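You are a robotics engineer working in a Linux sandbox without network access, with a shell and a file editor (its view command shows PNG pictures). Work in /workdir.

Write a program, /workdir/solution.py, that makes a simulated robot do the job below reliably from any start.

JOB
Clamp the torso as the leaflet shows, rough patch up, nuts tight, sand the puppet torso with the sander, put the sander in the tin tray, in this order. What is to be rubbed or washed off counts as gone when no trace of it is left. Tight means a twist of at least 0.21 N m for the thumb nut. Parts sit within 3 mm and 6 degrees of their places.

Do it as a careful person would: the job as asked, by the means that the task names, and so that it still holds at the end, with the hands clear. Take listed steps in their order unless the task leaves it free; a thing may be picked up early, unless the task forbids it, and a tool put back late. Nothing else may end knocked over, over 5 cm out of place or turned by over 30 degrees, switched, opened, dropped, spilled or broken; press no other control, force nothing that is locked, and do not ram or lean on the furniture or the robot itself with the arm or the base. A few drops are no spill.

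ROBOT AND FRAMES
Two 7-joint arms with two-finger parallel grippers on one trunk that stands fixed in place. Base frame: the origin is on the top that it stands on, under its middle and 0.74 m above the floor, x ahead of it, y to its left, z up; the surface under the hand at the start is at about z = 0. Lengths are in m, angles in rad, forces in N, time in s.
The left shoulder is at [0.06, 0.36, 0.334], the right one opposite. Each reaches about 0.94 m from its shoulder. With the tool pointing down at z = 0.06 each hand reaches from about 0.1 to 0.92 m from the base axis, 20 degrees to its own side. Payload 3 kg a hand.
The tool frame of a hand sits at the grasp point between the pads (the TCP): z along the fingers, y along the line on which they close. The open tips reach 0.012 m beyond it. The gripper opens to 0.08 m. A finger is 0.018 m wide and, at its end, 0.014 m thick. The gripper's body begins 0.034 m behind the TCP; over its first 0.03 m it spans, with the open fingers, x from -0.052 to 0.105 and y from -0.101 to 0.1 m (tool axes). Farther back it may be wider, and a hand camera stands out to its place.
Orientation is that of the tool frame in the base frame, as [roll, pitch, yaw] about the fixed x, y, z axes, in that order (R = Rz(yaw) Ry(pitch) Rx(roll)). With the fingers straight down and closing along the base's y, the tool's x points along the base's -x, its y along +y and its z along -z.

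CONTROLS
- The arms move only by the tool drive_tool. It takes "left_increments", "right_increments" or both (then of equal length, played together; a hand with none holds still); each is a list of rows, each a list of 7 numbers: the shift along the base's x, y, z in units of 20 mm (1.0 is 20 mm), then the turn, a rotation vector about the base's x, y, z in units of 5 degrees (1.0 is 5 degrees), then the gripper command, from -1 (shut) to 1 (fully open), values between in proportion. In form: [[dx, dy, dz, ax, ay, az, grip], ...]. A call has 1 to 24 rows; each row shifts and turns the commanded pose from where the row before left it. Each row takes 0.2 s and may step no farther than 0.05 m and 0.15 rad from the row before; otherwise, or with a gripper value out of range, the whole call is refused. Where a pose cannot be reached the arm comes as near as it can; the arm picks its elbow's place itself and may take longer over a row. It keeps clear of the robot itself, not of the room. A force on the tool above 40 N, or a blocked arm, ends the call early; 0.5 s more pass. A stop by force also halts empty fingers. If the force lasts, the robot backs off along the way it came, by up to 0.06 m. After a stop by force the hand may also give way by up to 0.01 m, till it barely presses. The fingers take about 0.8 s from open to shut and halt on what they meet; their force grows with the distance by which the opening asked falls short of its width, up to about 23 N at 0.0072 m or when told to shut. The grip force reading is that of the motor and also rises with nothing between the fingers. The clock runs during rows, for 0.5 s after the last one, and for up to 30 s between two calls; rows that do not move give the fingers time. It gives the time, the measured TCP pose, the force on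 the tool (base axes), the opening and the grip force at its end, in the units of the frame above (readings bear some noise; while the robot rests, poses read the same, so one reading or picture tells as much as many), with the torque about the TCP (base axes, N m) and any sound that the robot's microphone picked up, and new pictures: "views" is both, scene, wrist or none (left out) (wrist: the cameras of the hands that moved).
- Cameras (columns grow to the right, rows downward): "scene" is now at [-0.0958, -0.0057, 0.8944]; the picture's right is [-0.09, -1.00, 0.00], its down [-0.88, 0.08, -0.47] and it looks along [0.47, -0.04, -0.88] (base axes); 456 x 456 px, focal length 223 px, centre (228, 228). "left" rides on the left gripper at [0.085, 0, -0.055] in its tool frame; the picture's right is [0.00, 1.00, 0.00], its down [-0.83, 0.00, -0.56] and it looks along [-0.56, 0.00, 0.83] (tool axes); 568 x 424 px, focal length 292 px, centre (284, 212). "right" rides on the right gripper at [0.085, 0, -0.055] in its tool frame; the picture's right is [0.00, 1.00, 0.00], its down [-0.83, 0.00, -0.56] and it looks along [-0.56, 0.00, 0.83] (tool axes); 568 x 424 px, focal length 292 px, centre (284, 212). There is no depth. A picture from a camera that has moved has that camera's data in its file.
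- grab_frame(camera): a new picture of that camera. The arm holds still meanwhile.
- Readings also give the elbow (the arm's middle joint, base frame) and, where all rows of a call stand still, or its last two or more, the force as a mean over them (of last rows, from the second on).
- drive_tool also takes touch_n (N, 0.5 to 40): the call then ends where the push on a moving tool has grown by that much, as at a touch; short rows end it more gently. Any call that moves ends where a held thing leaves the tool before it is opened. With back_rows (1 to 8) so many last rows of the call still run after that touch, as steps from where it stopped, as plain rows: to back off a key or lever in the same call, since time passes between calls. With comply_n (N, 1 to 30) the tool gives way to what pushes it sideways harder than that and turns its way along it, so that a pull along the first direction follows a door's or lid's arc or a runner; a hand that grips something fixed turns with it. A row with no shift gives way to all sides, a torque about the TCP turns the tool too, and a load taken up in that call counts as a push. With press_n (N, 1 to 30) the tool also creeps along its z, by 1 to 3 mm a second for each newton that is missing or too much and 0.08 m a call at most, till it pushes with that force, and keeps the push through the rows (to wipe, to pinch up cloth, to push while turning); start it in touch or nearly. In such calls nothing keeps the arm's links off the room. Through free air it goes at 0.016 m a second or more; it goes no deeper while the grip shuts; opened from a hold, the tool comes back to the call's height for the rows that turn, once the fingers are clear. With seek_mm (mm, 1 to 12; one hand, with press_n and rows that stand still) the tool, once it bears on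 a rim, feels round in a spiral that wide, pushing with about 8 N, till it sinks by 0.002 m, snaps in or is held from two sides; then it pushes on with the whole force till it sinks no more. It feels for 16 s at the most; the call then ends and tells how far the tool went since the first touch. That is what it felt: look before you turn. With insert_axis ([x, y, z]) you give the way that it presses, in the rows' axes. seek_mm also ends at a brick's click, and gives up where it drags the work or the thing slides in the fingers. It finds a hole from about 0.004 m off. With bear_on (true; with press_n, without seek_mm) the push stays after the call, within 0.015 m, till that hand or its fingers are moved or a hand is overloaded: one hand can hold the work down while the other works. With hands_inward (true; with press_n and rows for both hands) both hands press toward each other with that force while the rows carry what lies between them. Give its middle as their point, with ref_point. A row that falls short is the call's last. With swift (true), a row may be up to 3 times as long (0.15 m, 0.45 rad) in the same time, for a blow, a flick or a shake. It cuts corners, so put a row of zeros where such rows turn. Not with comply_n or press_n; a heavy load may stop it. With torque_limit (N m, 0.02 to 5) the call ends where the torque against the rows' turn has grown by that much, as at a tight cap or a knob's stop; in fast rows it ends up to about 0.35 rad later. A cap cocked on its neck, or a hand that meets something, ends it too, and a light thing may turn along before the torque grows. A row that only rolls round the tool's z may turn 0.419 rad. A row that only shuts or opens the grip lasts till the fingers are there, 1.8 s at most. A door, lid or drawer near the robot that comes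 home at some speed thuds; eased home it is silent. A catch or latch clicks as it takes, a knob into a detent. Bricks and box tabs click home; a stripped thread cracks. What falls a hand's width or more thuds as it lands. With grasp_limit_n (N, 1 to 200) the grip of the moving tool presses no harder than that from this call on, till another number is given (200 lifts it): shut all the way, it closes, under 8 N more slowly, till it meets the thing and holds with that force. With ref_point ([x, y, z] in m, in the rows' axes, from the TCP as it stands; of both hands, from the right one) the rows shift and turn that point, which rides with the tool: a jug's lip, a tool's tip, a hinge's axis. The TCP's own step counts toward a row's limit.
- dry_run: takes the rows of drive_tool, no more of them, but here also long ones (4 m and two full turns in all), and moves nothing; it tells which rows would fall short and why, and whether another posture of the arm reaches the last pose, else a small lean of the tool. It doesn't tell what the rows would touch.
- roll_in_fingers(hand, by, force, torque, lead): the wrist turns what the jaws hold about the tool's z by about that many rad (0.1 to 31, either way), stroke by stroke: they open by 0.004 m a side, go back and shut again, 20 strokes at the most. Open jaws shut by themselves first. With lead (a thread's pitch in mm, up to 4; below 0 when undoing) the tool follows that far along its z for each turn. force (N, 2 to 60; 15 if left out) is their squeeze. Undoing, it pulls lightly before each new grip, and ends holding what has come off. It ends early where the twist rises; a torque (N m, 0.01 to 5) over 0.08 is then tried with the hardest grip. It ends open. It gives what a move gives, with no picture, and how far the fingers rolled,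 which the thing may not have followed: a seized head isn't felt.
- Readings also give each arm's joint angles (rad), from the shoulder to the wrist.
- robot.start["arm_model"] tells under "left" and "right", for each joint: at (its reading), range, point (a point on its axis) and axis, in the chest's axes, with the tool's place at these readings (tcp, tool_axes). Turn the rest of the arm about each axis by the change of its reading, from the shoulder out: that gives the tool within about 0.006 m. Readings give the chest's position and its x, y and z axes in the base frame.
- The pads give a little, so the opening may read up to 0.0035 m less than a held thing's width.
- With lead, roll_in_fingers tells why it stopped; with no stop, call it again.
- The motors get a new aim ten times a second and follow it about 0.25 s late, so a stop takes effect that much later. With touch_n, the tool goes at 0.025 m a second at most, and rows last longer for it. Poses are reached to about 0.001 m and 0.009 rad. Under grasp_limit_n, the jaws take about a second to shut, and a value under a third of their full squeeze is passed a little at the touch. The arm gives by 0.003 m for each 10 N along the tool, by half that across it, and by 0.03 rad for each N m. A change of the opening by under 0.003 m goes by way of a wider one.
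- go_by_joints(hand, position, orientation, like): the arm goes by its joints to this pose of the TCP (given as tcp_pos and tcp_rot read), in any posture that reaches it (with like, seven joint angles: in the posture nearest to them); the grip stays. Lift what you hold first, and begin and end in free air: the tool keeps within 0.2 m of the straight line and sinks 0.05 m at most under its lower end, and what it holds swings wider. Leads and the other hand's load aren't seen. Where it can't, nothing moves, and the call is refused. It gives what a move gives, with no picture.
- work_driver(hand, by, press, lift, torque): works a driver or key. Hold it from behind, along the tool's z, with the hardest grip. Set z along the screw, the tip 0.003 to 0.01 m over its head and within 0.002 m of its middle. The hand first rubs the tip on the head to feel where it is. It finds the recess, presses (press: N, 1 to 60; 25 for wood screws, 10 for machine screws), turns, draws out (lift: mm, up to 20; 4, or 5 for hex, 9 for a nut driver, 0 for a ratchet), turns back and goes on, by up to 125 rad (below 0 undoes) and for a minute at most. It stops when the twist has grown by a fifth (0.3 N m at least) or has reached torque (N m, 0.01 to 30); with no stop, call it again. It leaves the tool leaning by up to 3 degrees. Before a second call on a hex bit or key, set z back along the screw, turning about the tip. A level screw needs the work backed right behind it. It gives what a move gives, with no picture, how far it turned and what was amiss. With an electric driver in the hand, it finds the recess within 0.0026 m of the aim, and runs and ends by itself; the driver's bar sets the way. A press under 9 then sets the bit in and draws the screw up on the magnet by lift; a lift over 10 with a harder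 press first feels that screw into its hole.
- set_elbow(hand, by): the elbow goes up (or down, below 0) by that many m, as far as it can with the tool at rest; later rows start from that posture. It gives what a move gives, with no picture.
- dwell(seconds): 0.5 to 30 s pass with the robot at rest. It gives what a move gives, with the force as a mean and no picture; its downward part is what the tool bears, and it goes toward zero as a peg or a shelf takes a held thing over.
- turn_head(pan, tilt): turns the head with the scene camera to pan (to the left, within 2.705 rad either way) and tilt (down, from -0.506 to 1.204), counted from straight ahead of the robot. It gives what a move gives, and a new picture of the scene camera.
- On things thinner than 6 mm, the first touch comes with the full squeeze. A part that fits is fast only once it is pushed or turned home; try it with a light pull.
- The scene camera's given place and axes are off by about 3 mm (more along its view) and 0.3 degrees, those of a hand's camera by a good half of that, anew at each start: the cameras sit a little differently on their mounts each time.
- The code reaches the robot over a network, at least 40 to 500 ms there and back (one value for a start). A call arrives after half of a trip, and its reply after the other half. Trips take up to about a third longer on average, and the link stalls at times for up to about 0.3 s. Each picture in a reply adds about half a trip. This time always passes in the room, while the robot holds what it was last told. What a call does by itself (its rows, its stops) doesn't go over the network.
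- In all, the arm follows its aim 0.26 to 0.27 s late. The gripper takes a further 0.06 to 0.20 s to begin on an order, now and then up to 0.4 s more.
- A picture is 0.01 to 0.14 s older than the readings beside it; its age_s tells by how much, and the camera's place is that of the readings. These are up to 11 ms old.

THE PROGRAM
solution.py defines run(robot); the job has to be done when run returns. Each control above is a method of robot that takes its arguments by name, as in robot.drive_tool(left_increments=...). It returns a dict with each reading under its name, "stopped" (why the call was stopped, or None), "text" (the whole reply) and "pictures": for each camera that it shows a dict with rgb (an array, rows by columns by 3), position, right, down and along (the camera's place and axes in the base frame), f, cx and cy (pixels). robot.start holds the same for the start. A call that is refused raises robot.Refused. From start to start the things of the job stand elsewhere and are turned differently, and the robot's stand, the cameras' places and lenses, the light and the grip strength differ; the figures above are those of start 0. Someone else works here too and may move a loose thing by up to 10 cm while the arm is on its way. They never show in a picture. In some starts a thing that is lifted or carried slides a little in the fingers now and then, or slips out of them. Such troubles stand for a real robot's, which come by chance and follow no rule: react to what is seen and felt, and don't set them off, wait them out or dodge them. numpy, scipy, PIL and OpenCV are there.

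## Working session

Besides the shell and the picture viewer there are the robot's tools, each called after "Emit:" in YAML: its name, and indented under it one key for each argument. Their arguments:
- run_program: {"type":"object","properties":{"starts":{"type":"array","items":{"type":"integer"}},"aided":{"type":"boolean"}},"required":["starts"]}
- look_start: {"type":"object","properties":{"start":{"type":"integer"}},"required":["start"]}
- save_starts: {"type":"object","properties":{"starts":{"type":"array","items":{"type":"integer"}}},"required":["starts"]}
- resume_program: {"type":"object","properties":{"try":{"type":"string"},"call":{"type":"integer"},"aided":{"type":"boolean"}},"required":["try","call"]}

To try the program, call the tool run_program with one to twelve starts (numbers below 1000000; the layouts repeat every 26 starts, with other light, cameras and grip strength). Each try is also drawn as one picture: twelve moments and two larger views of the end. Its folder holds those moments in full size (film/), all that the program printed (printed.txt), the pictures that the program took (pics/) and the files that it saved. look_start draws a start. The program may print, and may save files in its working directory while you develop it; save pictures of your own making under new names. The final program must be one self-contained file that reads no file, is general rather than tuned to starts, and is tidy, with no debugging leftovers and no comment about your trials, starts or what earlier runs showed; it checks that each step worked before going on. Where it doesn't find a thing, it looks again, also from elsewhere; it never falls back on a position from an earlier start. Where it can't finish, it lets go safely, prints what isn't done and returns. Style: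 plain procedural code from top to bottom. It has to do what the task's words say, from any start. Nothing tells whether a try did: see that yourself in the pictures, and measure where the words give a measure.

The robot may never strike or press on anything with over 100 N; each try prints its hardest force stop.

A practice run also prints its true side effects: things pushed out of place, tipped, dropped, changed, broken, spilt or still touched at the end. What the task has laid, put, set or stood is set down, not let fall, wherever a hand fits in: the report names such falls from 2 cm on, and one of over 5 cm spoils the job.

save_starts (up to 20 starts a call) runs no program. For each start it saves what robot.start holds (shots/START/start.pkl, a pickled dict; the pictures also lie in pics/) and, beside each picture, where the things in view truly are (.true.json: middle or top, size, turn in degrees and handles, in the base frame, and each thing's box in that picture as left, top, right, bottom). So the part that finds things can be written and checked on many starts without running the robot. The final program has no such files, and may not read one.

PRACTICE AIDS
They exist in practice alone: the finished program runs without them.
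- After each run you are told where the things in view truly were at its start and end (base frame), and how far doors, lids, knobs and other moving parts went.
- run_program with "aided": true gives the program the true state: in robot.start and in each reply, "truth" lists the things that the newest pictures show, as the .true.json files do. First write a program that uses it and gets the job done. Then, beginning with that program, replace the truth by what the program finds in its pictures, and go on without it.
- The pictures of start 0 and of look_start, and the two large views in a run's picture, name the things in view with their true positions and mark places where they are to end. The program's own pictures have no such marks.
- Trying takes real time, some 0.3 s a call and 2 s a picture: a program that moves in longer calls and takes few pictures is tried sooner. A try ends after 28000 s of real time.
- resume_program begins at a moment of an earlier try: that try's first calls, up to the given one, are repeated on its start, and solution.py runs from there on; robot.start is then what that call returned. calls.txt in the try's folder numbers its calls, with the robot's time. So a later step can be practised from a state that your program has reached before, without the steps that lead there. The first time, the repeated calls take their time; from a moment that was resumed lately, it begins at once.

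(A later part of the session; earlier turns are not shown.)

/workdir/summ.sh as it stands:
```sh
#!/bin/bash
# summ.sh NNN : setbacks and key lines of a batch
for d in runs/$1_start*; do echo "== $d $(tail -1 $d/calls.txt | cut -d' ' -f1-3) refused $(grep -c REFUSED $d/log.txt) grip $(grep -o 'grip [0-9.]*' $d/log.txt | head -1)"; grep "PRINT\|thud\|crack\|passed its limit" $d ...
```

Emit:
run_program:
  starts: [2,7,9,12]
  aided: true

```text
start 2: the program ran to its end; ended at 1130 s after 550 calls; force stops 2, the hardest at 48 N; side effects: none; picture: runs/040_start2/film.png
truly, at the start (base frame, m): waist cradle middle [0.129, -0.072, 0.017], turned 161.0 degrees; puppet torso middle [0.239, 0.307, 0.025], turned 125.0 degrees; clamp bar middle [0.296, -0.303, 0.013], turned -118.0 degrees; thumb nut middle [0.291, -0.382, 0.009], turned 22.0 degrees; thumb nut middle [0.389, -0.209, 0.009], turned 91.0 degrees; sander middle [0.484, -0.16, 0.016], turned 51.0 degrees; jig tray top [0.465, -0.307, 0.004], turned -87.0 degrees; leaflet middle [0.534, 0.05, 0.133], turned -54.0 degrees; tin tray middle [0.465, -0.307, 0.009], turned -87.0 degrees; torso rest middle [0.211, 0.214, 0.014], turned -71.0 degrees
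truly, at the end (base frame, m): waist cradle middle [0.26, -0.055, 0.035], turned 125.0 degrees; puppet torso middle [0.289, -0.095, 0.052], turned -55.0 degrees; clamp bar middle [0.26, -0.054, 0.065], turned -54.0 degrees; thumb nut middle [0.225, -0.079, 0.086], turned 122.0 degrees; thumb nut middle [0.294, -0.03, 0.086], turned 69.0 degrees; sander middle [0.466, -0.309, 0.02], turned 2.0 degrees; jig tray top [0.465, -0.307, 0.004], turned -87.0 degrees
[550] The torso is clamped and sanded, and the sander is in the tray.

start 7: the program ran to its end; ended at 1388 s after 683 calls; force stops 15, the hardest at 44 N; side effects: none; picture: runs/040_start7/film.png
truly, at the start (base frame, m): waist cradle middle [0.142, -0.086, 0.017], turned 8.0 degrees; puppet torso middle [0.114, 0.169, 0.031], turned -90.0 degrees; clamp bar middle [0.259, -0.434, 0.013], turned 16.0 degrees; thumb nut middle [0.226, -0.213, 0.009], turned -137.0 degrees; thumb nut middle [0.242, -0.278, 0.009], turned -27.0 degrees; sander middle [0.411, -0.255, 0.016], turned -67.0 degrees; jig tray top [0.486, -0.397, 0.004], turned -23.0 degrees; leaflet middle [0.539, 0.044, 0.133], turned -53.0 degrees; tin tray middle [0.486, -0.397, 0.009], turned -23.0 degrees
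truly, at the end (base frame, m): waist cradle middle [0.26, -0.055, 0.035], turned -54.0 degrees; puppet torso middle [0.29, -0.096, 0.052], turned -55.0 degrees; clamp bar middle [0.26, -0.054, 0.065], turned 126.0 degrees; thumb nut middle [0.294, -0.03, 0.086], turned 144.0 degrees; thumb nut middle [0.225, -0.079, 0.086], turned 117.0 degrees; sander middle [0.488, -0.397, 0.02], turned 158.0 degrees; jig tray top [0.486, -0.397, 0.004], turned -23.0 degrees
[129] Setback in "lay the torso in the cradle": the torso slipped out of the fingers
[372] Setback in "screw the first nut on": the first nut does not sit at its place
[683] The torso is clamped and sanded, and the sander is in the tray.

start 9: the program ran to its end; ended at 1330 s after 629 calls; force stops 3, the hardest at 40 N; side effects: none; picture: runs/040_start9/film.png
truly, at the start (base frame, m): waist cradle middle [0.384, 0.132, 0.017], turned 45.0 degrees; puppet torso middle [0.504, 0.254, 0.032], turned -91.0 degrees; clamp bar middle [0.292, -0.247, 0.013], turned 57.0 degrees; thumb nut middle [0.13, -0.081, 0.009], turned -151.0 degrees; thumb nut middle [0.226, -0.376, 0.009], turned 154.0 degrees; sander middle [0.431, -0.257, 0.016], turned -29.0 degrees; jig tray top [0.421, -0.409, 0.004], turned -138.0 degrees; torso rest middle [0.517, 0.235, 0.014], turned -81.0 degrees; leaflet middle [0.625, -0.13, 0.133], turned -99.0 degrees; tin tray middle [0.421, -0.409, 0.009], turned -138.0 degrees
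truly, at the end (base frame, m): waist cradle middle [0.357, -0.01, 0.035], turned 81.0 degrees; puppet torso middle [0.349, -0.058, 0.052], turned -99.0 degrees; clamp bar middle [0.357, -0.01, 0.065], turned 81.0 degrees; thumb nut middle [0.398, -0.017, 0.086], turned 175.0 degrees; thumb nut middle [0.315, -0.003, 0.086], turned 44.0 degrees; sander middle [0.419, -0.411, 0.02], turned -48.0 degrees; jig tray top [0.421, -0.409, 0.004], turned -138.0 degrees
[36] Setback in "put the cradle on the studs": the cradle slipped out of the fingers
[142] Setback in "screw the first nut on": the left arm found no way to the first nut
[142] Setback in "screw the first nut on": the left arm found no way to the first nut
[291] Setback in "screw the first nut on": the first nut does not get tight
[625] The torso is clamped and sanded, and the sander is in the tray.

start 12: the program ran to its end; ended at 1329 s after 670 calls; force stops 6, the hardest at 47 N; side effects: none; picture: runs/040_start12/film.png
truly, at the start (base frame, m): waist cradle middle [0.193, 0.025, 0.017], turned -51.0 degrees; puppet torso middle [0.202, 0.238, 0.032], turned 5.0 degrees; clamp bar middle [0.383, -0.278, 0.013], turned -2.0 degrees; thumb nut middle [0.213, -0.281, 0.009], turned 176.0 degrees; sander middle [0.472, -0.15, 0.016], turned 36.0 degrees; jig tray top [0.582, -0.295, 0.004], turned -80.0 degrees; tin tray middle [0.582, -0.295, 0.009], turned -80.0 degrees; leaflet middle [0.534, 0.05, 0.133], turned -54.0 degrees; torso rest middle [0.212, 0.22, 0.014], turned -28.0 degrees
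truly, at the end (base frame, m): waist cradle middle [0.26, -0.054, 0.035], turned -54.0 degrees; puppet torso middle [0.289, -0.096, 0.052], turned -54.0 degrees; clamp bar middle [0.259, -0.054, 0.065], turned 126.0 degrees; thumb nut middle [0.225, -0.079, 0.086], turned -51.0 degrees; thumb nut middle [0.294, -0.03, 0.086], turned -8.0 degrees; sander middle [0.581, -0.294, 0.02], turned 40.0 degrees; jig tray top [0.582, -0.295, 0.004], turned -80.0 degrees
[668] The torso is clamped and sanded, and the sander is in the tray.
```

```bash
cd /workdir && ./summ.sh 040 200 8; for s in 2 7 9 12; do echo "== $s"; grep "torque_limit': 0.7\|=====.*nut\|check.*nut" runs/040_start$s/log.txt | sed -e "s/.*\(=====.*\) t .*/\n\1/" -e 's/.*\(check.*\)/\n\1\n/' -e "s/.*drive \(.\).*0.7} \[.* \([0-9.]*\) *\] F.*tq \([-0-9.]*\) grip [0-9.]* *\(.*\)/\3|\4/" -e 's/stopped in row \([0-9]*\).*torque grew.*/T\1/' -e 's/stopped in row \([0-9]*\).*passed its limit.*/F\1/' | tr '\n' ' ' | sed 's/=====/\n/g'; echo; done
```

```text
== runs/040_start12 668 1329.4 s refused 2 grip grip 35.0
[284]   drive l {'press_n': 3, 'torque_limit': 0.7} [234.1 -71.   91.3] F [-0.1 -0.9 -0.5] gap 29.7 tq 0.0 grip 35.4 stopped in row 6 (left hand): the force on the tool passed its limit at 47 N (the r
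[304]   drive l {'press_n': 3, 'torque_limit': 0.7} [232.  -76.6  91.3] F [-9.4 -1.2  0.7] gap 30.7 tq 0.21 grip 34.8 stopped in row 7 (left hand): the force on the tool passed its limit at 44 N (the 
[316]   drive l {'press_n': 3, 'torque_limit': 0.7} [233.4 -77.6  90.4] F [-0.9  0.2  0.1] gap 31.0 tq 0.0 grip 35.0 stopped in row 8 (left hand): the force on the tool passed its limit at 43 N (the r
[427]   drive r {'press_n': 3, 'torque_limit': 0.7} [290.4 -32.1  93.5] F [ 6.7  3.7 -0.3] gap 31.3 tq 0.0 grip 34.6 stopped in row 7 (right hand): the force on the tool passed its limit at 41 N (the 
[439]   drive r {'press_n': 3, 'torque_limit': 0.7} [287.6 -33.2  93. ] F [ 2.   2.6 -0.3] gap 30.8 tq 0.03 grip 34.5 stopped in row 7 (right hand): the force on the tool passed its limit at 42 N (the
[527]   drive l  [227.  -80.3  90.6] F [-0.5 -0.5  0.1] gap 38.9 stopped in row 1 (left hand): the force on the tool passed its limit at 40 N (the readings are from after the stop) 
== runs/040_start2 550 1129.7 s refused 0 grip grip 40.0
[380]   drive r {'press_n': 3, 'torque_limit': 0.7} [301.8 -31.4  96.6] F [-0.5 -0.5  0.8] gap 31.0 tq 0.0 grip 40.2 stopped in row 9 (right hand): the force on the tool passed its limit at 48 N (the 
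[405]   drive r  [293.8 -32.2  90.7] F [0.  1.4 0.7] gap 34.3 stopped in row 1 (right hand): the force on the tool passed its limit at 40 N (the readings are from after the stop) 
== runs/040_start7 683 1388.1 s refused 0 grip grip 29.1
[129] PRINT Setback in "lay the torso in the cradle": the torso slipped out of the fingers
[300]   drive l {'press_n': 3, 'torque_limit': 0.7} [219.6 -84.6  96.9] F [-0.6  1.8  0. ] gap 30.8 tq 0.04 grip 29.3 stopped in row 6 (left hand): the force on the tool passed its limit at 40 N (the 
[320]   drive l {'press_n': 3, 'torque_limit': 0.7} [217.7 -89.9  98.7] F [-1.7  1.3  0.1] gap 29.7 tq 0.04 grip 29.6 stopped in row 5 (left hand): the force on the tool passed its limit at 41 N (the 
[332]   drive l {'press_n': 3, 'torque_limit': 0.7} [217.7 -86.7  97.8] F [0.2 0.8 0.9] gap 30.2 tq -0.03 grip 29.1 stopped in row 6 (left hand): the force on the tool passed its limit at 44 N (the re
[344]   drive l {'press_n': 3, 'torque_limit': 0.7} [221.3 -79.9  96.5] F [5.1 0.9 0.1] gap 30.8 tq 0.05 grip 29.3 stopped in row 8 (left hand): the force on the tool passed its limit at 40 N (the rea
[368]   drive l {'press_n': 3, 'torque_limit': 0.7} [216.9 -87.8  96. ] F [-0.3 -0.3  0.8] gap 30.7 tq 0.26 grip 29.1 stopped in row 6 (left hand): the force on the tool passed its limit at 40 N (the 
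[372] PRINT Setback in "screw the first nut on": the first nut does not sit at its place
[470]   drive r {'press_n': 3, 'torque_limit': 0.7} [289.5 -35.1  93.2] F [2.4 5.6 0.9] gap 30.9 tq 0.06 grip 29.2 stopped in row 6 (right hand): the force on the tool passed its limit at 40 N (the re
== runs/040_start9 625 1329.5 s refused 4 grip grip 25.2
[36] PRINT Setback in "put the cradle on the studs": the cradle slipped out of the fingers
[142] PRINT Setback in "screw the first nut on": the left arm found no way to the first nut
[142] PRINT Setback in "screw the first nut on": the left arm found no way to the first nut
[291] PRINT Setback in "screw the first nut on": the first nut does not get tight
[336]   drive l {'press_n': 3, 'torque_limit': 0.7} [315.6  -3.2  92.5] F [-0.7  0.2  0.8] gap 31.0 tq 0.06 grip 24.9 stopped in row 4 (left hand): the force on the tool passed its limit at 40 N (the 
[340]   drive l {'press_n': 3, 'torque_limit': 0.7} [315.7  -3.1  95.3] F [-0.4  0.5  1.7] gap 30.6 tq 0.16 grip 25.1 stopped in row 4 (left hand): the force on the tool passed its limit at 40 N (the 
[448]   drive l {'press_n': 3, 'torque_limit': 0.7} [395.7 -15.6  89.8] F [0.  0.4 0.1] gap 31.0 tq 0.25 grip 25.0 stopped in row 8 (left hand): the force on the tool passed its limit at 40 N (the rea
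== 2
 
 screw the first nut on -0.03| 0.04| -0.03| 0.03| -0.05| -0.04| 0.01| -0.05| -0.02| 0.04| 0.0| -0.04| -0.02| 0.18| 0.18| 0.29| 0.23| 0.37| 0.29|  check first nut 0.96 [-44.  -42.1  78.9] r[  0.   0. -32.] err [ 0.9 -1.7  1.5] yaw -86/124.0 tilt 0/0   
 screw the second nut on -0.01| -0.02| -0.06| 0.01| 0.02| 0.02| 0.01| 0.02| 0.07| 0.13| 0.14| 0.0|F9 -0.06| -0.01| 0.01| 0.46| 0.38| 0.28|  check second nut 0.94 [-45.5  41.4  77.9] r[  0.   0. -25.] err [-0.1  0.2  0.4] yaw -80/70.0 tilt 0/0   
 retighten the first nut 0.42| 0.36| 0.31|  check first nut 0.98 [-44.  -41.8  79. ] r[ 0.   0.  26.1] err [ 1.1 -1.5  1.5] yaw -28/122.0 tilt 0/0   
 retighten the second nut 0.36| 0.37| 0.27|  check second nut 0.93 [-44.1  41.5  78.7] r[  0.    0.  -26.1] err [-0.5 -1.8  1.2] yaw -80/69.0 tilt 0/0  
== 7
 
 screw the first nut on 0.03| 0.02| 0.04|F6 0.01| 0.02| 0.05| 0.01| 0.04|F5 0.03| 0.06| -0.03|F6 0.05| 0.03| 0.05|F8 0.01| -0.04| 0.25| 0.21| 0.34| 0.26|F6  check first nut 0.79 [-47.3 -41.4  77. ] r[ 0.   0.  26.5] err [-0.2  0.5 -0.5] yaw -28/122.0 tilt 0/0  0.28| 0.42| 0.31|  check first nut 0.88 [-44.1 -42.4  78.1] r[ 0.   0.  23.2] err [ 0.4 -0.2  0.6] yaw -31/119.0 tilt 0/0   
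 screw the second nut on -0.01| 0.07| 0.06|F6 0.06| 0.11| 0.0|F9 -0.02| -0.06| -0.02| -0.02| 0.04| 0.05| 0.01|F8 -0.01| 0.32| 0.02|F9 0.21| 0.19| 0.27| 0.23| 0.27|  check second nut 0.89 [-45.3  41.5  78.2] r[ 0.   0.  -8.2] err [-0.9 -1.4  0.7] yaw -62/148.0 tilt 0/0   
 retighten the first nut 0.3| 0.4| 0.38|  check first nut 0.86 [-45.9 -40.5  79.1] r[  0.    0.  -37.8] err [ 1.3 -0.1  1.6] yaw -92/117.0 tilt 0/0   
 retighten the second nut 0.25|F7 0.25| 0.1|F8 0.21| 0.0|F8 0.21|F3 0.25|  check second nut 0.86 [-44.2  42.   78.3] r[  0.    0.  -12.2] err [-0.1  0.   0.8] yaw -67/144.0 tilt 0/0  
== 9
 
 screw the first nut on 0.02| -0.04| 0.02| 0.04| 0.0| 0.01| -0.01| 0.01| 0.05| -0.03| 0.02| -0.01| -0.02| 0.21| 0.11| 0.0| 0.06| 0.06| 0.08| 0.11| 0.09| 0.14| 0.19| 0.16| 0.21| 0.09| 0.12| 0.23| 0.18| 0.2| 0.16| 0.26| 0.06|F4 0.16|F4 0.31| 0.22| 0.19| 0.33|  check first nut 0.95 [-44.9 -41.9  78.7] r[ 0.   0.  -8.7] err [-0.2 -0.3  1.2] yaw -108/42.0 tilt 0/0   
 screw the second nut on 0.05| 0.01| 0.02| -0.05| -0.02| 0.03| 0.01| -0.06| 0.0| 0.0| -0.01| 0.02| 0.14| 0.25|F8 0.15| 0.1| 0.24| 0.18| 0.23| 0.26|  check second nut 0.97 [-44.6  42.4  78.5] r[ 0.   0.  29.3] err [ 0.  -0.2  1. ] yaw -70/-159.0 tilt 0/0   
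 retighten the first nut 0.29| 0.22| 0.34| 0.27|  check first nut 0.94 [-44.9 -41.9  78.7] r[ 0.   0.  -7.3] err [-0.2 -0.3  1.2] yaw -107/43.0 tilt 0/0   
 retighten the second nut 0.4| 0.36| 0.21| 0.18| 0.23| 0.17| 0.21| 0.37|  check second nut 0.97 [-44.6  42.2  78.9] r[0.  0.  3.8] err [0.1 0.1 1.4] yaw -95/175.0 tilt 0/0  
== 12
 
 screw the first nut on 0.0| 0.04| 0.0|F6 -0.01| 0.05| 0.06| 0.05| 0.21|F7 0.02| 0.1| 0.0|F8 0.03| 0.05| -0.02| 0.35| 0.35| 0.36|  check first nut 0.76 [-43.9 -42.3  76.4] r[  0.    0.  -18.7] err [ 0.4 -0.8 -1.1] yaw -73/-44.0 tilt 0/0   
 screw the second nut on 0.04| -0.05| -0.04| 0.0|F7 0.0| -0.02| 0.03|F7 -0.04| -0.02| 0.06| -0.05| -0.02| -0.02| 0.03| 0.53| -0.25|T9 0.23| 0.1| 0.17| 0.15| 0.07| 0.26|  check second nut 0.88 [-46.4  41.8  77.6] r[ 0.   0.  17.6] err [-0.6  0.3  0.1] yaw -37/-7.0 tilt 0/0   
 retighten the first nut 0.37| 0.17| 0.22| 0.22| 0.16| 0.16| 0.17| 0.29| 0.31|  check first nut 0.94 [-44.6 -41.9  77.1] r[  0.    0.  -26.8] err [ 1.  -1.1 -0.4] yaw -81/-51.0 tilt 0/0   
 retighten the second nut 0.26| 0.39| 0.31|  check second nut 0.84 [-44.3  41.8  77.6] r[  0.    0.  -42.6] err [ 0.4 -1.   0.2] yaw -97/-8.0 tilt 0/0  
```

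```bash
cd /workdir && sed -n '/^\[28[5-9]\]/,/^\[322\]/p' runs/040_start7/log.txt | cut -c1-150 | sed "s/{'press_n': 3, 'torque_limit': 0.7}/TURN/"; sed -n '/^\[140\]/,/^\[146\]/p' runs/040_start9/log.txt | cut -c1-150
```

```text
[285]   drive l  [225.7 -81.2 145. ] F [0.3 0.1 0.4] gap 47.8  
[287] v052 left
[287] refit_jig 0.52 [286.  -93.2   0. ] r[  0.    0.  -54.7]
[288]   go_by l  [225.7 -80.5 120. ] F [-0.3 -0.6  0.1] gap 47.8  
[289]   drive l {'touch_n': 4} [225.5 -80.9  94.8] F [0.2 0.2 0.3] gap 47.8  
[290]   drive l  [225.5 -80.9  94.9] F [0.9 0.5 0.4] gap 47.8  
[291]   drive l  [226.2 -80.5  94.8] F [2.2 1.9 1. ] gap 30.8  
[292]   drive l TURN [224.5 -78.8  94.3] F [-0.4  7.5  2.2] gap 30.8 tq 0.03 grip 28.5  
[293]   drive l  [224.5 -78.8  94.3] F [-0.2  0.6 -0.4] gap 47.8  
[294]   drive l  [227.1 -82.8  94. ] F [ 0.8 -1.2  0.2] gap 47.8  
[295]   drive l  [227.4 -82.8  94. ] F [ 1.1 -0.2  0. ] gap 31.0  
[296]   drive l TURN [222.2 -77.2  93.5] F [-14.5  18.6   4.1] gap 31.0 tq 0.02 grip 28.8  
[297]   drive l  [222.2 -77.1  93.5] F [-0.2  0.1  0.1] gap 48.0  
[298]   drive l  [231.3 -86.5  97.3] F [ 1.  -1.  -0.4] gap 48.0  
[299]   drive l  [230.1 -87.2  97.1] F [-3.3 -2.   0.6] gap 30.6  
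[300]   drive l TURN [219.6 -84.6  96.9] F [-0.6  1.8  0. ] gap 30.8 tq 0.04 grip 29.3 stopped in row 6 (left hand): th
[301]   drive l  [219.6 -84.6  96.9] F [-0.3 -0.7 -0.4] gap 47.7  
[302]   drive l  [225.1 -81.7  94. ] F [0.2 0.3 1.1] gap 47.7  
[303]   drive l  [226.5 -80.8  93.7] F [ 2.4  3.2 -0.3] gap 31.4  
[304]   drive l TURN [224.  -78.5  93.5] F [-4.5  9.9  2.8] gap 31.4 tq 0.01 grip 28.9  
[305]   drive l  [224.  -78.4  93.4] F [-0.4  0.3  0. ] gap 48.0  
[306]   drive l  [227.1 -83.7  95.2] F [-0.7  0.3  0.6] gap 48.0  
[307]   drive l  [227.7 -83.1  95.2] F [2.1 2.3 0.6] gap 30.8  
[308]   drive l TURN [223.9 -78.7  94.6] F [-6.9 17.   4.1] gap 31.0 tq 0.02 grip 28.8  
[309]   drive l  [224.2 -78.5  94.5] F [-0.9 -0.3  0.6] gap 47.6  
[310]   drive l  [229.3 -85.9  95.1] F [0.4 0.5 0.1] gap 47.6  
[311]   drive l  [229.3 -85.8  95.1] F [ 0.2 -0.4  0.2] gap 30.6  
[312]   drive l TURN [223.5 -78.3  94.3] F [-15.6  24.    0.1] gap 30.6 tq 0.05 grip 29.2  
[313]   drive l  [223.5 -78.1  94.3] F [0.2 0.7 0.2] gap 47.7  
[314]   drive l  [231.1 -88.3  97.4] F [-0.2 -0.9  0.3] gap 47.7  
[315]   drive l  [230.4 -88.2  96.7] F [-3.4 -2.4 -0.8] gap 30.6  
[316]   drive l TURN [225.4 -79.5  96. ] F [-14.7  24.8  -0.3] gap 30.7 tq 0.01 grip 28.8  
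[317]   drive l  [225.5 -79.5  95.9] F [ 0.2 -0.3  1.2] gap 47.6  
[318]   drive l  [231.9 -90.6  98.9] F [-0.6  0.7  0. ] gap 47.6  
[319]   drive l  [232.  -90.5  98.9] F [ 0.7  1.8 -0.4] gap 29.7  
[320]   drive l TURN [217.7 -89.9  98.7] F [-1.7  1.3  0.1] gap 29.7 tq 0.04 grip 29.6 stopped in row 5 (left hand): th
[321]   drive l  [217.7 -89.8  98.7] F [-0.1  1.3 -0.5] gap 47.4  
[322]   drive l  [226.  -80.9  94.6] F [ 0.3 -0.7 -0.5] gap 47.4  
[140] v032 left
[140] check bar 1.0 [-45.6  -0.5  52.1] r[1.2 0.2 0.2] err [-1.   0.5  0.1] yaw -99/81.0 tilt 1/0
[140] ===== screw the first nut on t 196.1 cpu 32
[140] best_grasp first nut n=6 cost inf left
[140] best_grasp first nut n=900 cost 7.2 left
[142] REFUSED go_by_joints it found no way there; nothing moved
[142] REFUSED go_by_joints it found no way there; nothing moved
[142] PRINT Setback in "screw the first nut on": the left arm found no way to the first nut
[142] best_grasp first nut n=6 cost inf left
[142] best_grasp first nut n=900 cost 7.5 left
[142] REFUSED go_by_joints it found no way there; nothing moved
[142] REFUSED go_by_joints it found no way there; nothing moved
[142] PRINT Setback in "screw the first nut on": the left arm found no way to the first nut
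[142] best_grasp first nut n=6 cost inf left
[142] best_grasp first nut n=900 cost 19.0 left
[144]   drive l  [ 223.9 -376.8  152.4] F [0.4 0.4 0.1] gap 48.5  
[146] v033 left
```

```bash
cd /workdir && wc -l dev/p*.py dev/log.py && cat build.sh mk.sh summ.sh && cat dev/p00_head.py dev/p10_kin.py dev/p20_move.py
```

```text
   63 dev/p00_head.py
  134 dev/p10_kin.py
  179 dev/p20_move.py
  207 dev/p30_fit.py
   50 dev/p40_shapes.py
  167 dev/p45_see.py
  104 dev/p50_grasp.py
  119 dev/p60_look.py
  159 dev/p70_handle.py
  253 dev/p80_job.py
   80 dev/log.py
 1515 total
#!/bin/bash
cd /workdir; if [ "$1" = final ]; then cat dev/p[0-9]*.py > solution.py; else cat dev/p[0-9]*.py dev/log.py "$@" > solution.py; fi; python3 -m py_compile solution.py && wc -l solution.py
#!/bin/bash
# mk.sh test.py : parts + devlib + test, run offline
cd /workdir; cat dev/p[0-8]*.py dev/devlib.py dev/offlib.py "$1" > /tmp/t_$$.py; shift; python3 /tmp/t_$$.py "$@"; rm /tmp/t_$$.py
#!/bin/bash
# summ.sh NNN : setbacks and key lines of a batch
for d in runs/$1_start*; do echo "== $d $(tail -1 $d/calls.txt | cut -d' ' -f1-3) refused $(grep -c REFUSED $d/log.txt) grip $(grep -o 'grip [0-9.]*' $d/log.txt | head -1)"; grep "PRINT\|thud\|crack\|passed its limit" $d/log.txt | grep -v "clamped and sanded" | cut -c1-${2:-170} | head -${3:-12}; done
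"""Clamp the puppet torso in its jig, sand its rough patch and put the sander in the tin tray."""
import cv2
import numpy as np
from scipy import ndimage
from scipy.sparse.csgraph import shortest_path
from scipy.spatial.distance import cdist
from scipy.spatial.transform import Rotation

HANDS = ('left', 'right')
UP = np.array([0.0, 0.0, 1.0])
state = {}


class Setback(Exception):
    """Something went wrong with a step."""


# ---------------------------------------------------------------- poses (4 x 4 matrices)

def pose(position=(0, 0, 0), turn=(0, 0, 0)):
    T = np.eye(4)
    T[:3, :3] = Rotation.from_rotvec(turn).as_matrix()
    T[:3, 3] = position
    return T


def flat_pose(x, y, z, yaw):
    return pose((x, y, z), (0, 0, yaw))


def inverse(T):
    return np.linalg.inv(T)


def apply(T, points):
    """The points moved by a pose, or by each of a stack of poses."""
    return np.asarray(points) @ np.swapaxes(T[..., :3, :3], -1, -2) + (T[:3, 3] if T.ndim == 2 else T[:, None, :3, 3])


def raised(T, height):
    return pose((0, 0, height)) @ T


def yaw_of(T):
    return np.arctan2(T[1, 0], T[0, 0])


def turn_of(T):
    return Rotation.from_matrix(T[:3, :3]).as_rotvec()


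def gap_between(A, B):
    """Distance and angle between two poses."""
    return np.linalg.norm(A[:3, 3] - B[:3, 3]), np.linalg.norm(turn_of(inverse(A) @ B))


def unit(v):
    return v / np.maximum(np.linalg.norm(v, axis=-1, keepdims=True), 1e-12)


def tool_down(position, yaw, lean=0.0):
    """Fingers down, the hand camera facing along yaw; a lean turns the camera further down."""
    return flat_pose(*position, yaw) @ pose(turn=(0, np.pi + lean, 0))


# ---------------------------------------------------------------- the arms and the room

HAND_BALLS = np.array([[0, y, z, 0.024] for y in (-0.08, -0.04, 0, 0.04, 0.08) for z in (-0.054, -0.09)]
                      + [[-0.035, 0, -0.058, 0.019], [0.087, 0, -0.064, 0.023], [0, 0.04, -0.005, 0.017], [0, -0.04, -0.005, 0.017],
                         [0, 0, -0.14, 0.055], [0, 0, -0.2, 0.05], [0, 0, -0.26, 0.052]])
MAST_BALLS = np.vstack([[0, 0, 0.025, 0.052], [0.048, 0, 0.088, 0.028],
                        np.linspace([0, 0, 0.1, 0.036], [-0.13, 0, 0.9, 0.05], 24)])


def arm_frames(hand, q):
    """Joint points, joint axes and tool poses for a batch of joint angles."""
    model = state['arm_model'][hand]
    q = np.atleast_2d(q)
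    R = np.tile(np.eye(3), (len(q), 1, 1))
    t = np.tile(np.array(state['reading']['chest position'], float), (len(q), 1))
    points, axes = [], []
    for j in range(7):
        point, axis = np.array(model['point'][j]), unit(np.array(model['axis'][j]))
        points.append(R @ point + t)
        axes.append(R @ axis)
        K = np.cross(np.eye(3), axis)
        angle = (q[:, j] - model['at'][j])[:, None, None]
        R = R @ (np.eye(3) + np.sin(angle) * K + (1 - np.cos(angle)) * (K @ K))
        t = points[-1] - R @ point
    tool = np.tile(np.eye(4), (len(q), 1, 1))
    tool[:, :3, :3] = R @ np.array(model['tool_axes']).T
    tool[:, :3, 3] = R @ np.array(model['tcp']) + t
    return np.stack(points, 1), np.stack(axes, 1), tool


def arm_balls(hand, q):
    """Balls that cover the arm's foot (6), its links (8) and its hand: centres and radii."""
    points, axes, tool = arm_frames(hand, q)
    shoulder, upper, elbow, wrist = points[:, 1], points[:, 2], points[:, 3], points[:, 4]
    foot = [shoulder - drop * UP for drop in (0.29, 0.25, 0.21, 0.1)] + [shoulder + side * axes[:, 1] for side in (-0.06, 0.06)]
    links = [(2 * shoulder + upper) / 3, (shoulder + 2 * upper) / 3, upper,
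             *[elbow + part * (wrist - elbow) for part in (0, 0.25, 0.5, 0.75, 1)]]
    radii = np.r_[0.105, 0.105, 0.105, 0.085, 0.09, 0.09, 0.08, 0.075, 0.075, 0.1, 0.085, 0.075, 0.07, 0.085, HAND_BALLS[:, 3]]
    return np.concatenate([np.stack(foot + links, 1), apply(tool, HAND_BALLS[:, :3])], 1), radii


def other(hand):
    return HANDS[hand == 'left']


def joints(hand):
    return np.array(state['reading'][hand + '_joint angles'], float)


def ball_clearances(hand, centres, radii):
    """Room left by each row of balls: to the walls and the leaflet, and to the mast, the arm's foot and the resting arm."""
    room = np.full(len(centres), 1.0)
    for point, normal in state['edges'][:2]:
        room = np.minimum(room, ((centres - point) @ normal - radii).min(1))
    if state['leaflet'] is not None:
        local = apply(inverse(state['leaflet']), centres)
        outside = np.maximum(np.abs(local[..., 0]) - 0.21, local[..., 2] - 0.27)
        in_front = -0.87 * local[..., 1] + 0.49 * local[..., 2]
        room = np.minimum(room, (np.maximum(outside, in_front) - radii).min(1))
    resting, sizes = arm_balls(other(hand), state['resting'][other(hand)])
    fixed = np.vstack([resting[0], resting[0, :4] * [1, -1, 1], MAST_BALLS[:, :3]])
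    body = (cdist(centres.reshape(-1, 3), fixed) - np.r_[sizes[:4], sizes[4:] + 0.018, sizes[:4], MAST_BALLS[:, 3]]).min(1)
    return room, (body.reshape(len(centres), -1) - radii).min(1)


def clearances(hand, q):
    """Room left, for each posture, to the walls and the leaflet and to the rest of the robot."""
    centres, radii = arm_balls(hand, q)
    room, body = ball_clearances(hand, centres[:, 6:], radii[6:])
    own = np.linalg.norm(centres[:, 13:, None] - centres[:, None, 4:7], axis=-1) - radii[13:, None] - radii[4:7]
    return room, np.minimum(body, own.min((1, 2)))


def tightness(room, body):
    cost = 6 * np.maximum(0, 1 - room / 0.06) ** 2 + 6 * np.maximum(0, 1 - body / 0.05) ** 2
    return np.where((room < 0.012) | (body < 0.002), np.inf, cost)


def solve_joints(hand, targets, seeds):
    """Joint angles near the seeds for the tool poses, and whether each pose is reached."""
    low, high = np.array(state['arm_model'][hand]['range']).T
    q = np.clip(seeds, low, high)
    for round_ in range(30):
        points, axes, tool = arm_frames(hand, q)
        turn = Rotation.from_matrix(targets[:, :3, :3] @ tool[:, :3, :3].transpose(0, 2, 1)).as_rotvec()
        error = np.hstack([targets[:, :3, 3] - tool[:, :3, 3], 0.3 * turn])
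        size = np.linalg.norm(error, axis=1)
        if size.max() < 2e-4 and round_ > 15:
            break
        J = np.concatenate([np.cross(axes, tool[:, None, :3, 3] - points), 0.3 * axes], 2)
        error *= np.minimum(1, 0.15 / np.maximum(size, 1e-9))[:, None]
        away = (0.5 * (np.maximum(0, low + 0.35 - q) - np.maximum(0, q + 0.35 - high)) * (round_ < 15))[:, :, None]
        across = J.transpose(0, 2, 1)
        step = away + J @ np.linalg.solve(across @ J + 2e-4 * np.eye(6), error[:, :, None] - across @ away)
        q = np.clip(q + step[:, :, 0], low, high)
    return q, size < 1.5e-3


def posture_cost(hand, q):
    """Low for roomy postures with the elbow up; infinite for those that don't fit."""
    low, high = np.array(state['arm_model'][hand]['range']).T
    spare = np.minimum(q - low, high - q)
    elbow_height = arm_frames(hand, q)[0][:, 3, 2]
    cost = tightness(*clearances(hand, q)) + 3 * (np.maximum(0, 1 - spare / 0.3) ** 2).sum(1)
    cost += 0.15 * q[:, 2] ** 2 + 0.1 * q[:, 4] ** 2 + 6 * np.maximum(0, 0.5 - elbow_height)
    for refused in state['refused postures'][hand]:
        cost += 12 * (np.abs(q - refused).max(1) < 0.3)
    return np.where(spare.min(1) < 0.03, np.inf, cost)


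def postures(hand, routes):
    """For each route, a list of tool poses, some postures in which to begin it and their costs."""
    routes = np.array(routes)
    model = state['arm_model'][hand]
    seeds = [[-swivel, 0.3, swivel, 2.3 + 0.2 * abs(wrist), wrist, 0.7 - 0.35 * abs(wrist), 0]
             for swivel in (-1.0, -0.5, 0.0, 0.5, 1.0) for wrist in (-2.4, -1.2, 0.0, 1.2, 2.4)]
    seeds = np.tile(seeds + [joints(hand)], (len(routes), 1, 1))
    reach = routes[:, 0, :2, 3] - np.array(model['point'][0][:2])
    seeds[:, :-1, 0] += np.arctan2(reach[:, 1:], reach[:, :1]) * np.sign(model['axis'][0][2])
    routes = np.repeat(routes, seeds.shape[1], 0)
    q, cost, path = seeds.reshape(-1, 7), 0, []
    _, axes, tools = arm_frames(hand, q)
    now, wanted = tools[:, :3, 0], routes[:, 0, :3, 0]
    roll = np.arctan2((np.cross(now, wanted) * axes[:, 6]).sum(1), (now * wanted).sum(1))
    middle = np.mean(model['range'][6])
    q[:, 6] = (q[:, 6] + roll - middle + np.pi) % (2 * np.pi) + middle - np.pi
    for targets in routes.transpose(1, 0, 2, 3):
        q, reached = solve_joints(hand, targets, q)
        cost = np.maximum(cost, np.where(reached, posture_cost(hand, q), np.inf))
        path.append(q)
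    cost[np.abs(np.diff(path, axis=0)).max((0, 2), initial=0) > 1.0] = np.inf
    return path[0].reshape(seeds.shape), cost.reshape(seeds.shape[:2])


# ---------------------------------------------------------------- moving

SAFE_HEIGHT = 0.115
FOLDED = np.array([0, -0.3, 0, 1.35, 0, 2.09, 0])
STILL = (np.zeros(3), np.zeros(3))
HAND_CORNERS = np.array([[0, 0.055, 0.012], [0, -0.055, 0.012], [0.105, 0, -0.045], [-0.052, 0, -0.04],
                         [0, 0.1, -0.034], [0, -0.1, -0.034]])
CAMERA_IN_TOOL = np.array([[0, -0.828, -0.561, 0.085], [1, 0, 0, 0], [0, -0.561, 0.828, -0.055], [0, 0, 0, 1]])


def keep(reading):
    """Takes in the robot's reply, and notices if a held thing is gone."""
    state['reading'] = reading
    for hand, (name, _) in list(state['held'].items()):
        if finger_gap(hand) < 0.012:
            del state['held'][hand]
            state['last places'][name] = tool_pose(hand)[:3, 3]
            raise Setback(f'the {name} slipped out of the fingers')
    return reading


def tool_pose(hand):
    T = pose(state['reading'][hand + '_tcp_pos'])
    T[:3, :3] = Rotation.from_euler('xyz', state['reading'][hand + '_tcp_rot']).as_matrix()
    return T


def finger_gap(hand):
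    return state['reading'][hand + '_finger_gap']


def force_on(hand):
    return np.array(state['reading'][hand + '_force'])


def drive(robot, hand, steps, **options):
    """Plays steps of (shift, turn) in m and rad with the hand's present grip. Returns why it stopped early, or None."""
    rows = [[*(np.asarray(shift) / 0.02), *(np.degrees(turn) / 5), state['opening'][hand] / 0.04 - 1] for shift, turn in steps]
    stopped = keep(robot.drive_tool(**{hand + '_increments': np.array(rows).tolist()}, **options))['stopped']
    for shift, turn in steps:
        aim = state['aim'][hand]
        state['aim'][hand] = pose(aim[:3, 3] + shift, turn) @ pose(turn=turn_of(aim))
    if stopped or options.keys() & {'press_n', 'comply_n'}:
        state['aim'][hand] = tool_pose(hand)
    return stopped


def slide(robot, hand, target, step=0.02, **options):
    """Moves the tool in a straight line. Returns why it stopped early, or None."""
    start = state['aim'][hand]
    shift, turn = target[:3, 3] - start[:3, 3], turn_of(target @ inverse(start))
    count = int(max(1, np.ceil(np.linalg.norm(shift) / step), np.ceil(np.linalg.norm(turn) / 0.12)))
    for first in range(0, count, 24):
        stopped = drive(robot, hand, [(shift / count, turn / count)] * min(24, count - first), **options)
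        if stopped:
            return stopped
    return None


def set_grip(robot, hand, opening):
    state['opening'][hand] = min(opening, 0.08)
    drive(robot, hand, [STILL] * 4)


def go(robot, hand, target, q=None):
    """One move by the joints, which also is the most exact way to make a small correction."""
    like = joints(hand) if q is None else q
    try:
        reading = keep(robot.go_by_joints(hand=hand, position=target[:3, 3].tolist(), like=like.tolist(),
                                          orientation=Rotation.from_matrix(target[:3, :3]).as_euler('xyz').tolist()))
    except robot.Refused:
        return False
    state['aim'][hand] = tool_pose(hand) if reading['stopped'] else target
    return not reading['stopped']


def way_is_free(hand, start, end):
    """Whether the straight way in joint space stays clear of everything and near the tool's straight line."""
    q = np.linspace(start, end, 5 + int(np.abs(end - start).max() / 0.08))
    tool = arm_frames(hand, q)[2]
    room, body = clearances(hand, q)
    lowest = apply(tool, np.vstack([HAND_CORNERS, load_points(hand)]))[:, :, 2].min(1)
    tcp = tool[:, :3, 3]
    astray = np.linalg.norm(tcp[:, None] - np.linspace(tcp[0], tcp[-1], 20), axis=-1).min(1).max()
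    return (room.min() >= min(0.04, room[0], room[-1]) - 0.003 and body.min() >= min(0.04, body[0], body[-1]) - 0.003
            and lowest.min() >= min(SAFE_HEIGHT, lowest[0], lowest[-1]) - 0.006
            and astray < 0.18 and tcp[:, 2].min() > min(tcp[0, 2], tcp[-1, 2]) - 0.04)


def plan_way(hand, end):
    """Postures to pass on the way to the posture end; none if no way is found."""
    start = joints(hand)
    if way_is_free(hand, start, end):
        return [end]
    low, high = np.array(state['arm_model'][hand]['range']).T
    random = state['random']
    ends = arm_frames(hand, np.array([start, end]))[2]
    lifted = [solve_joints(hand, np.array([raised(T, h) for h in (0.04, 0.1, 0.2)]), np.tile(q, (3, 1)))[0]
              for T, q in zip(ends, (start, end))]
    between = start + (end - start) * random.uniform(-0.1, 1.1, (250, 7)) + random.normal(0, 0.25, (250, 7))
    between[:, [1, 3]] -= random.uniform(0, 0.4, (250, 2))
    nodes = np.clip(np.vstack(lifted + [between]), low + 0.1, high - 0.1)
    tools = arm_frames(hand, nodes)[2]
    fits = (np.minimum(*clearances(hand, nodes)) > 0.04) & (tools[:, 2, 2] < 0.2) & (tools[:, 2, 3] > SAFE_HEIGHT + 0.06)
    nodes = np.vstack([start, nodes[fits], end])
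    lengths = np.linalg.norm((nodes[:, None] - nodes) * [2, 2, 1.5, 1.5, 0.7, 0.7, 0.4], axis=-1) + 0.5
    checked = set()
    for _ in range(600):
        before = shortest_path(lengths, method='D', indices=0, return_predecessors=True)[1]
        path = [len(nodes) - 1]
        while before[path[0]] >= 0:
            path.insert(0, before[path[0]])
        if path[0] != 0:
            return []
        for a, b in zip(path, path[1:]):
            if (a, b) not in checked and not way_is_free(hand, nodes[a], nodes[b]):
                lengths[a, b] = lengths[b, a] = np.inf
                break
            checked.add((a, b))
        else:
            return list(nodes[path[1:]])
    return []


def travel(robot, hand, target, end):
    """Takes the tool through free air to the target, in the posture end. Returns whether it got there."""
    for stride in (0.8, 0.3):
        way = plan_way(hand, end)
        stops = [q for a, b in zip([joints(hand), *way], way)
                 for q in np.linspace(a, b, 2 + int(np.linalg.norm((b - a) * [1, 1, 1, 1, 1, 1, 0.5]) / stride))[1:]]
        if way and all(go(robot, hand, arm_frames(hand, q)[2][0], q) for q in stops[:-1]) and go(robot, hand, target, end):
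            return True
    return False


def begin_route(robot, hand, routes, penalties=0.0):
    """Travels to the start of the best route that the arm can follow. Returns its number, or None."""
    q, cost = postures(hand, routes)
    if np.isfinite(cost.min()):
        park(robot, other(hand))
        state['working'] = hand
    cost = cost + np.reshape(penalties, (-1, 1)) + 0.15 * np.abs(q - joints(hand)).sum(2)
    for _ in range(6):
        number, posture = np.unravel_index(cost.argmin(), cost.shape)
        if not np.isfinite(cost.min()):
            break
        if travel(robot, hand, routes[number][0], q[number, posture]):
            return number
        state['refused postures'][hand].append(q[number, posture])
        cost[np.abs(q - q[number, posture]).max(2) < 0.3] = np.inf
    return None


def by_ease(hands, routes):
    """The hands, the one that can best follow one of the routes first."""
    return sorted(hands, key=lambda hand: postures(hand, routes)[1].min() + (hand != state['working']))


def choose_resting_postures():
    """An arm rests folded up high, turned as far outward as the walls allow."""
    for hand in HANDS:
        q = np.tile(FOLDED, (15, 1))
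        q[:, 0] = np.linspace(-0.6, 1.3, 15)
        spare = np.minimum(*clearances(hand, q))
        state['resting'][hand] = q[np.argmax(spare > min(0.06, spare.max() - 0.01))]


def park(robot, hand):
    end = state['resting'][hand]
    if np.abs(end - joints(hand)).max() > 0.2 and not travel(robot, hand, arm_frames(hand, end)[2][0], end):
        raise Setback(f'the {hand} arm found no way to its resting place')


def viewing_pose(point, distance, yaw, lean):
    """The tool pose at which its camera has the point ahead, a little clear of the fingers."""
    T = tool_down((0, 0, 0), yaw, lean)
    return pose(point - apply(T @ CAMERA_IN_TOOL, distance * unit(np.array([0, -0.12, 1])))) @ T
```

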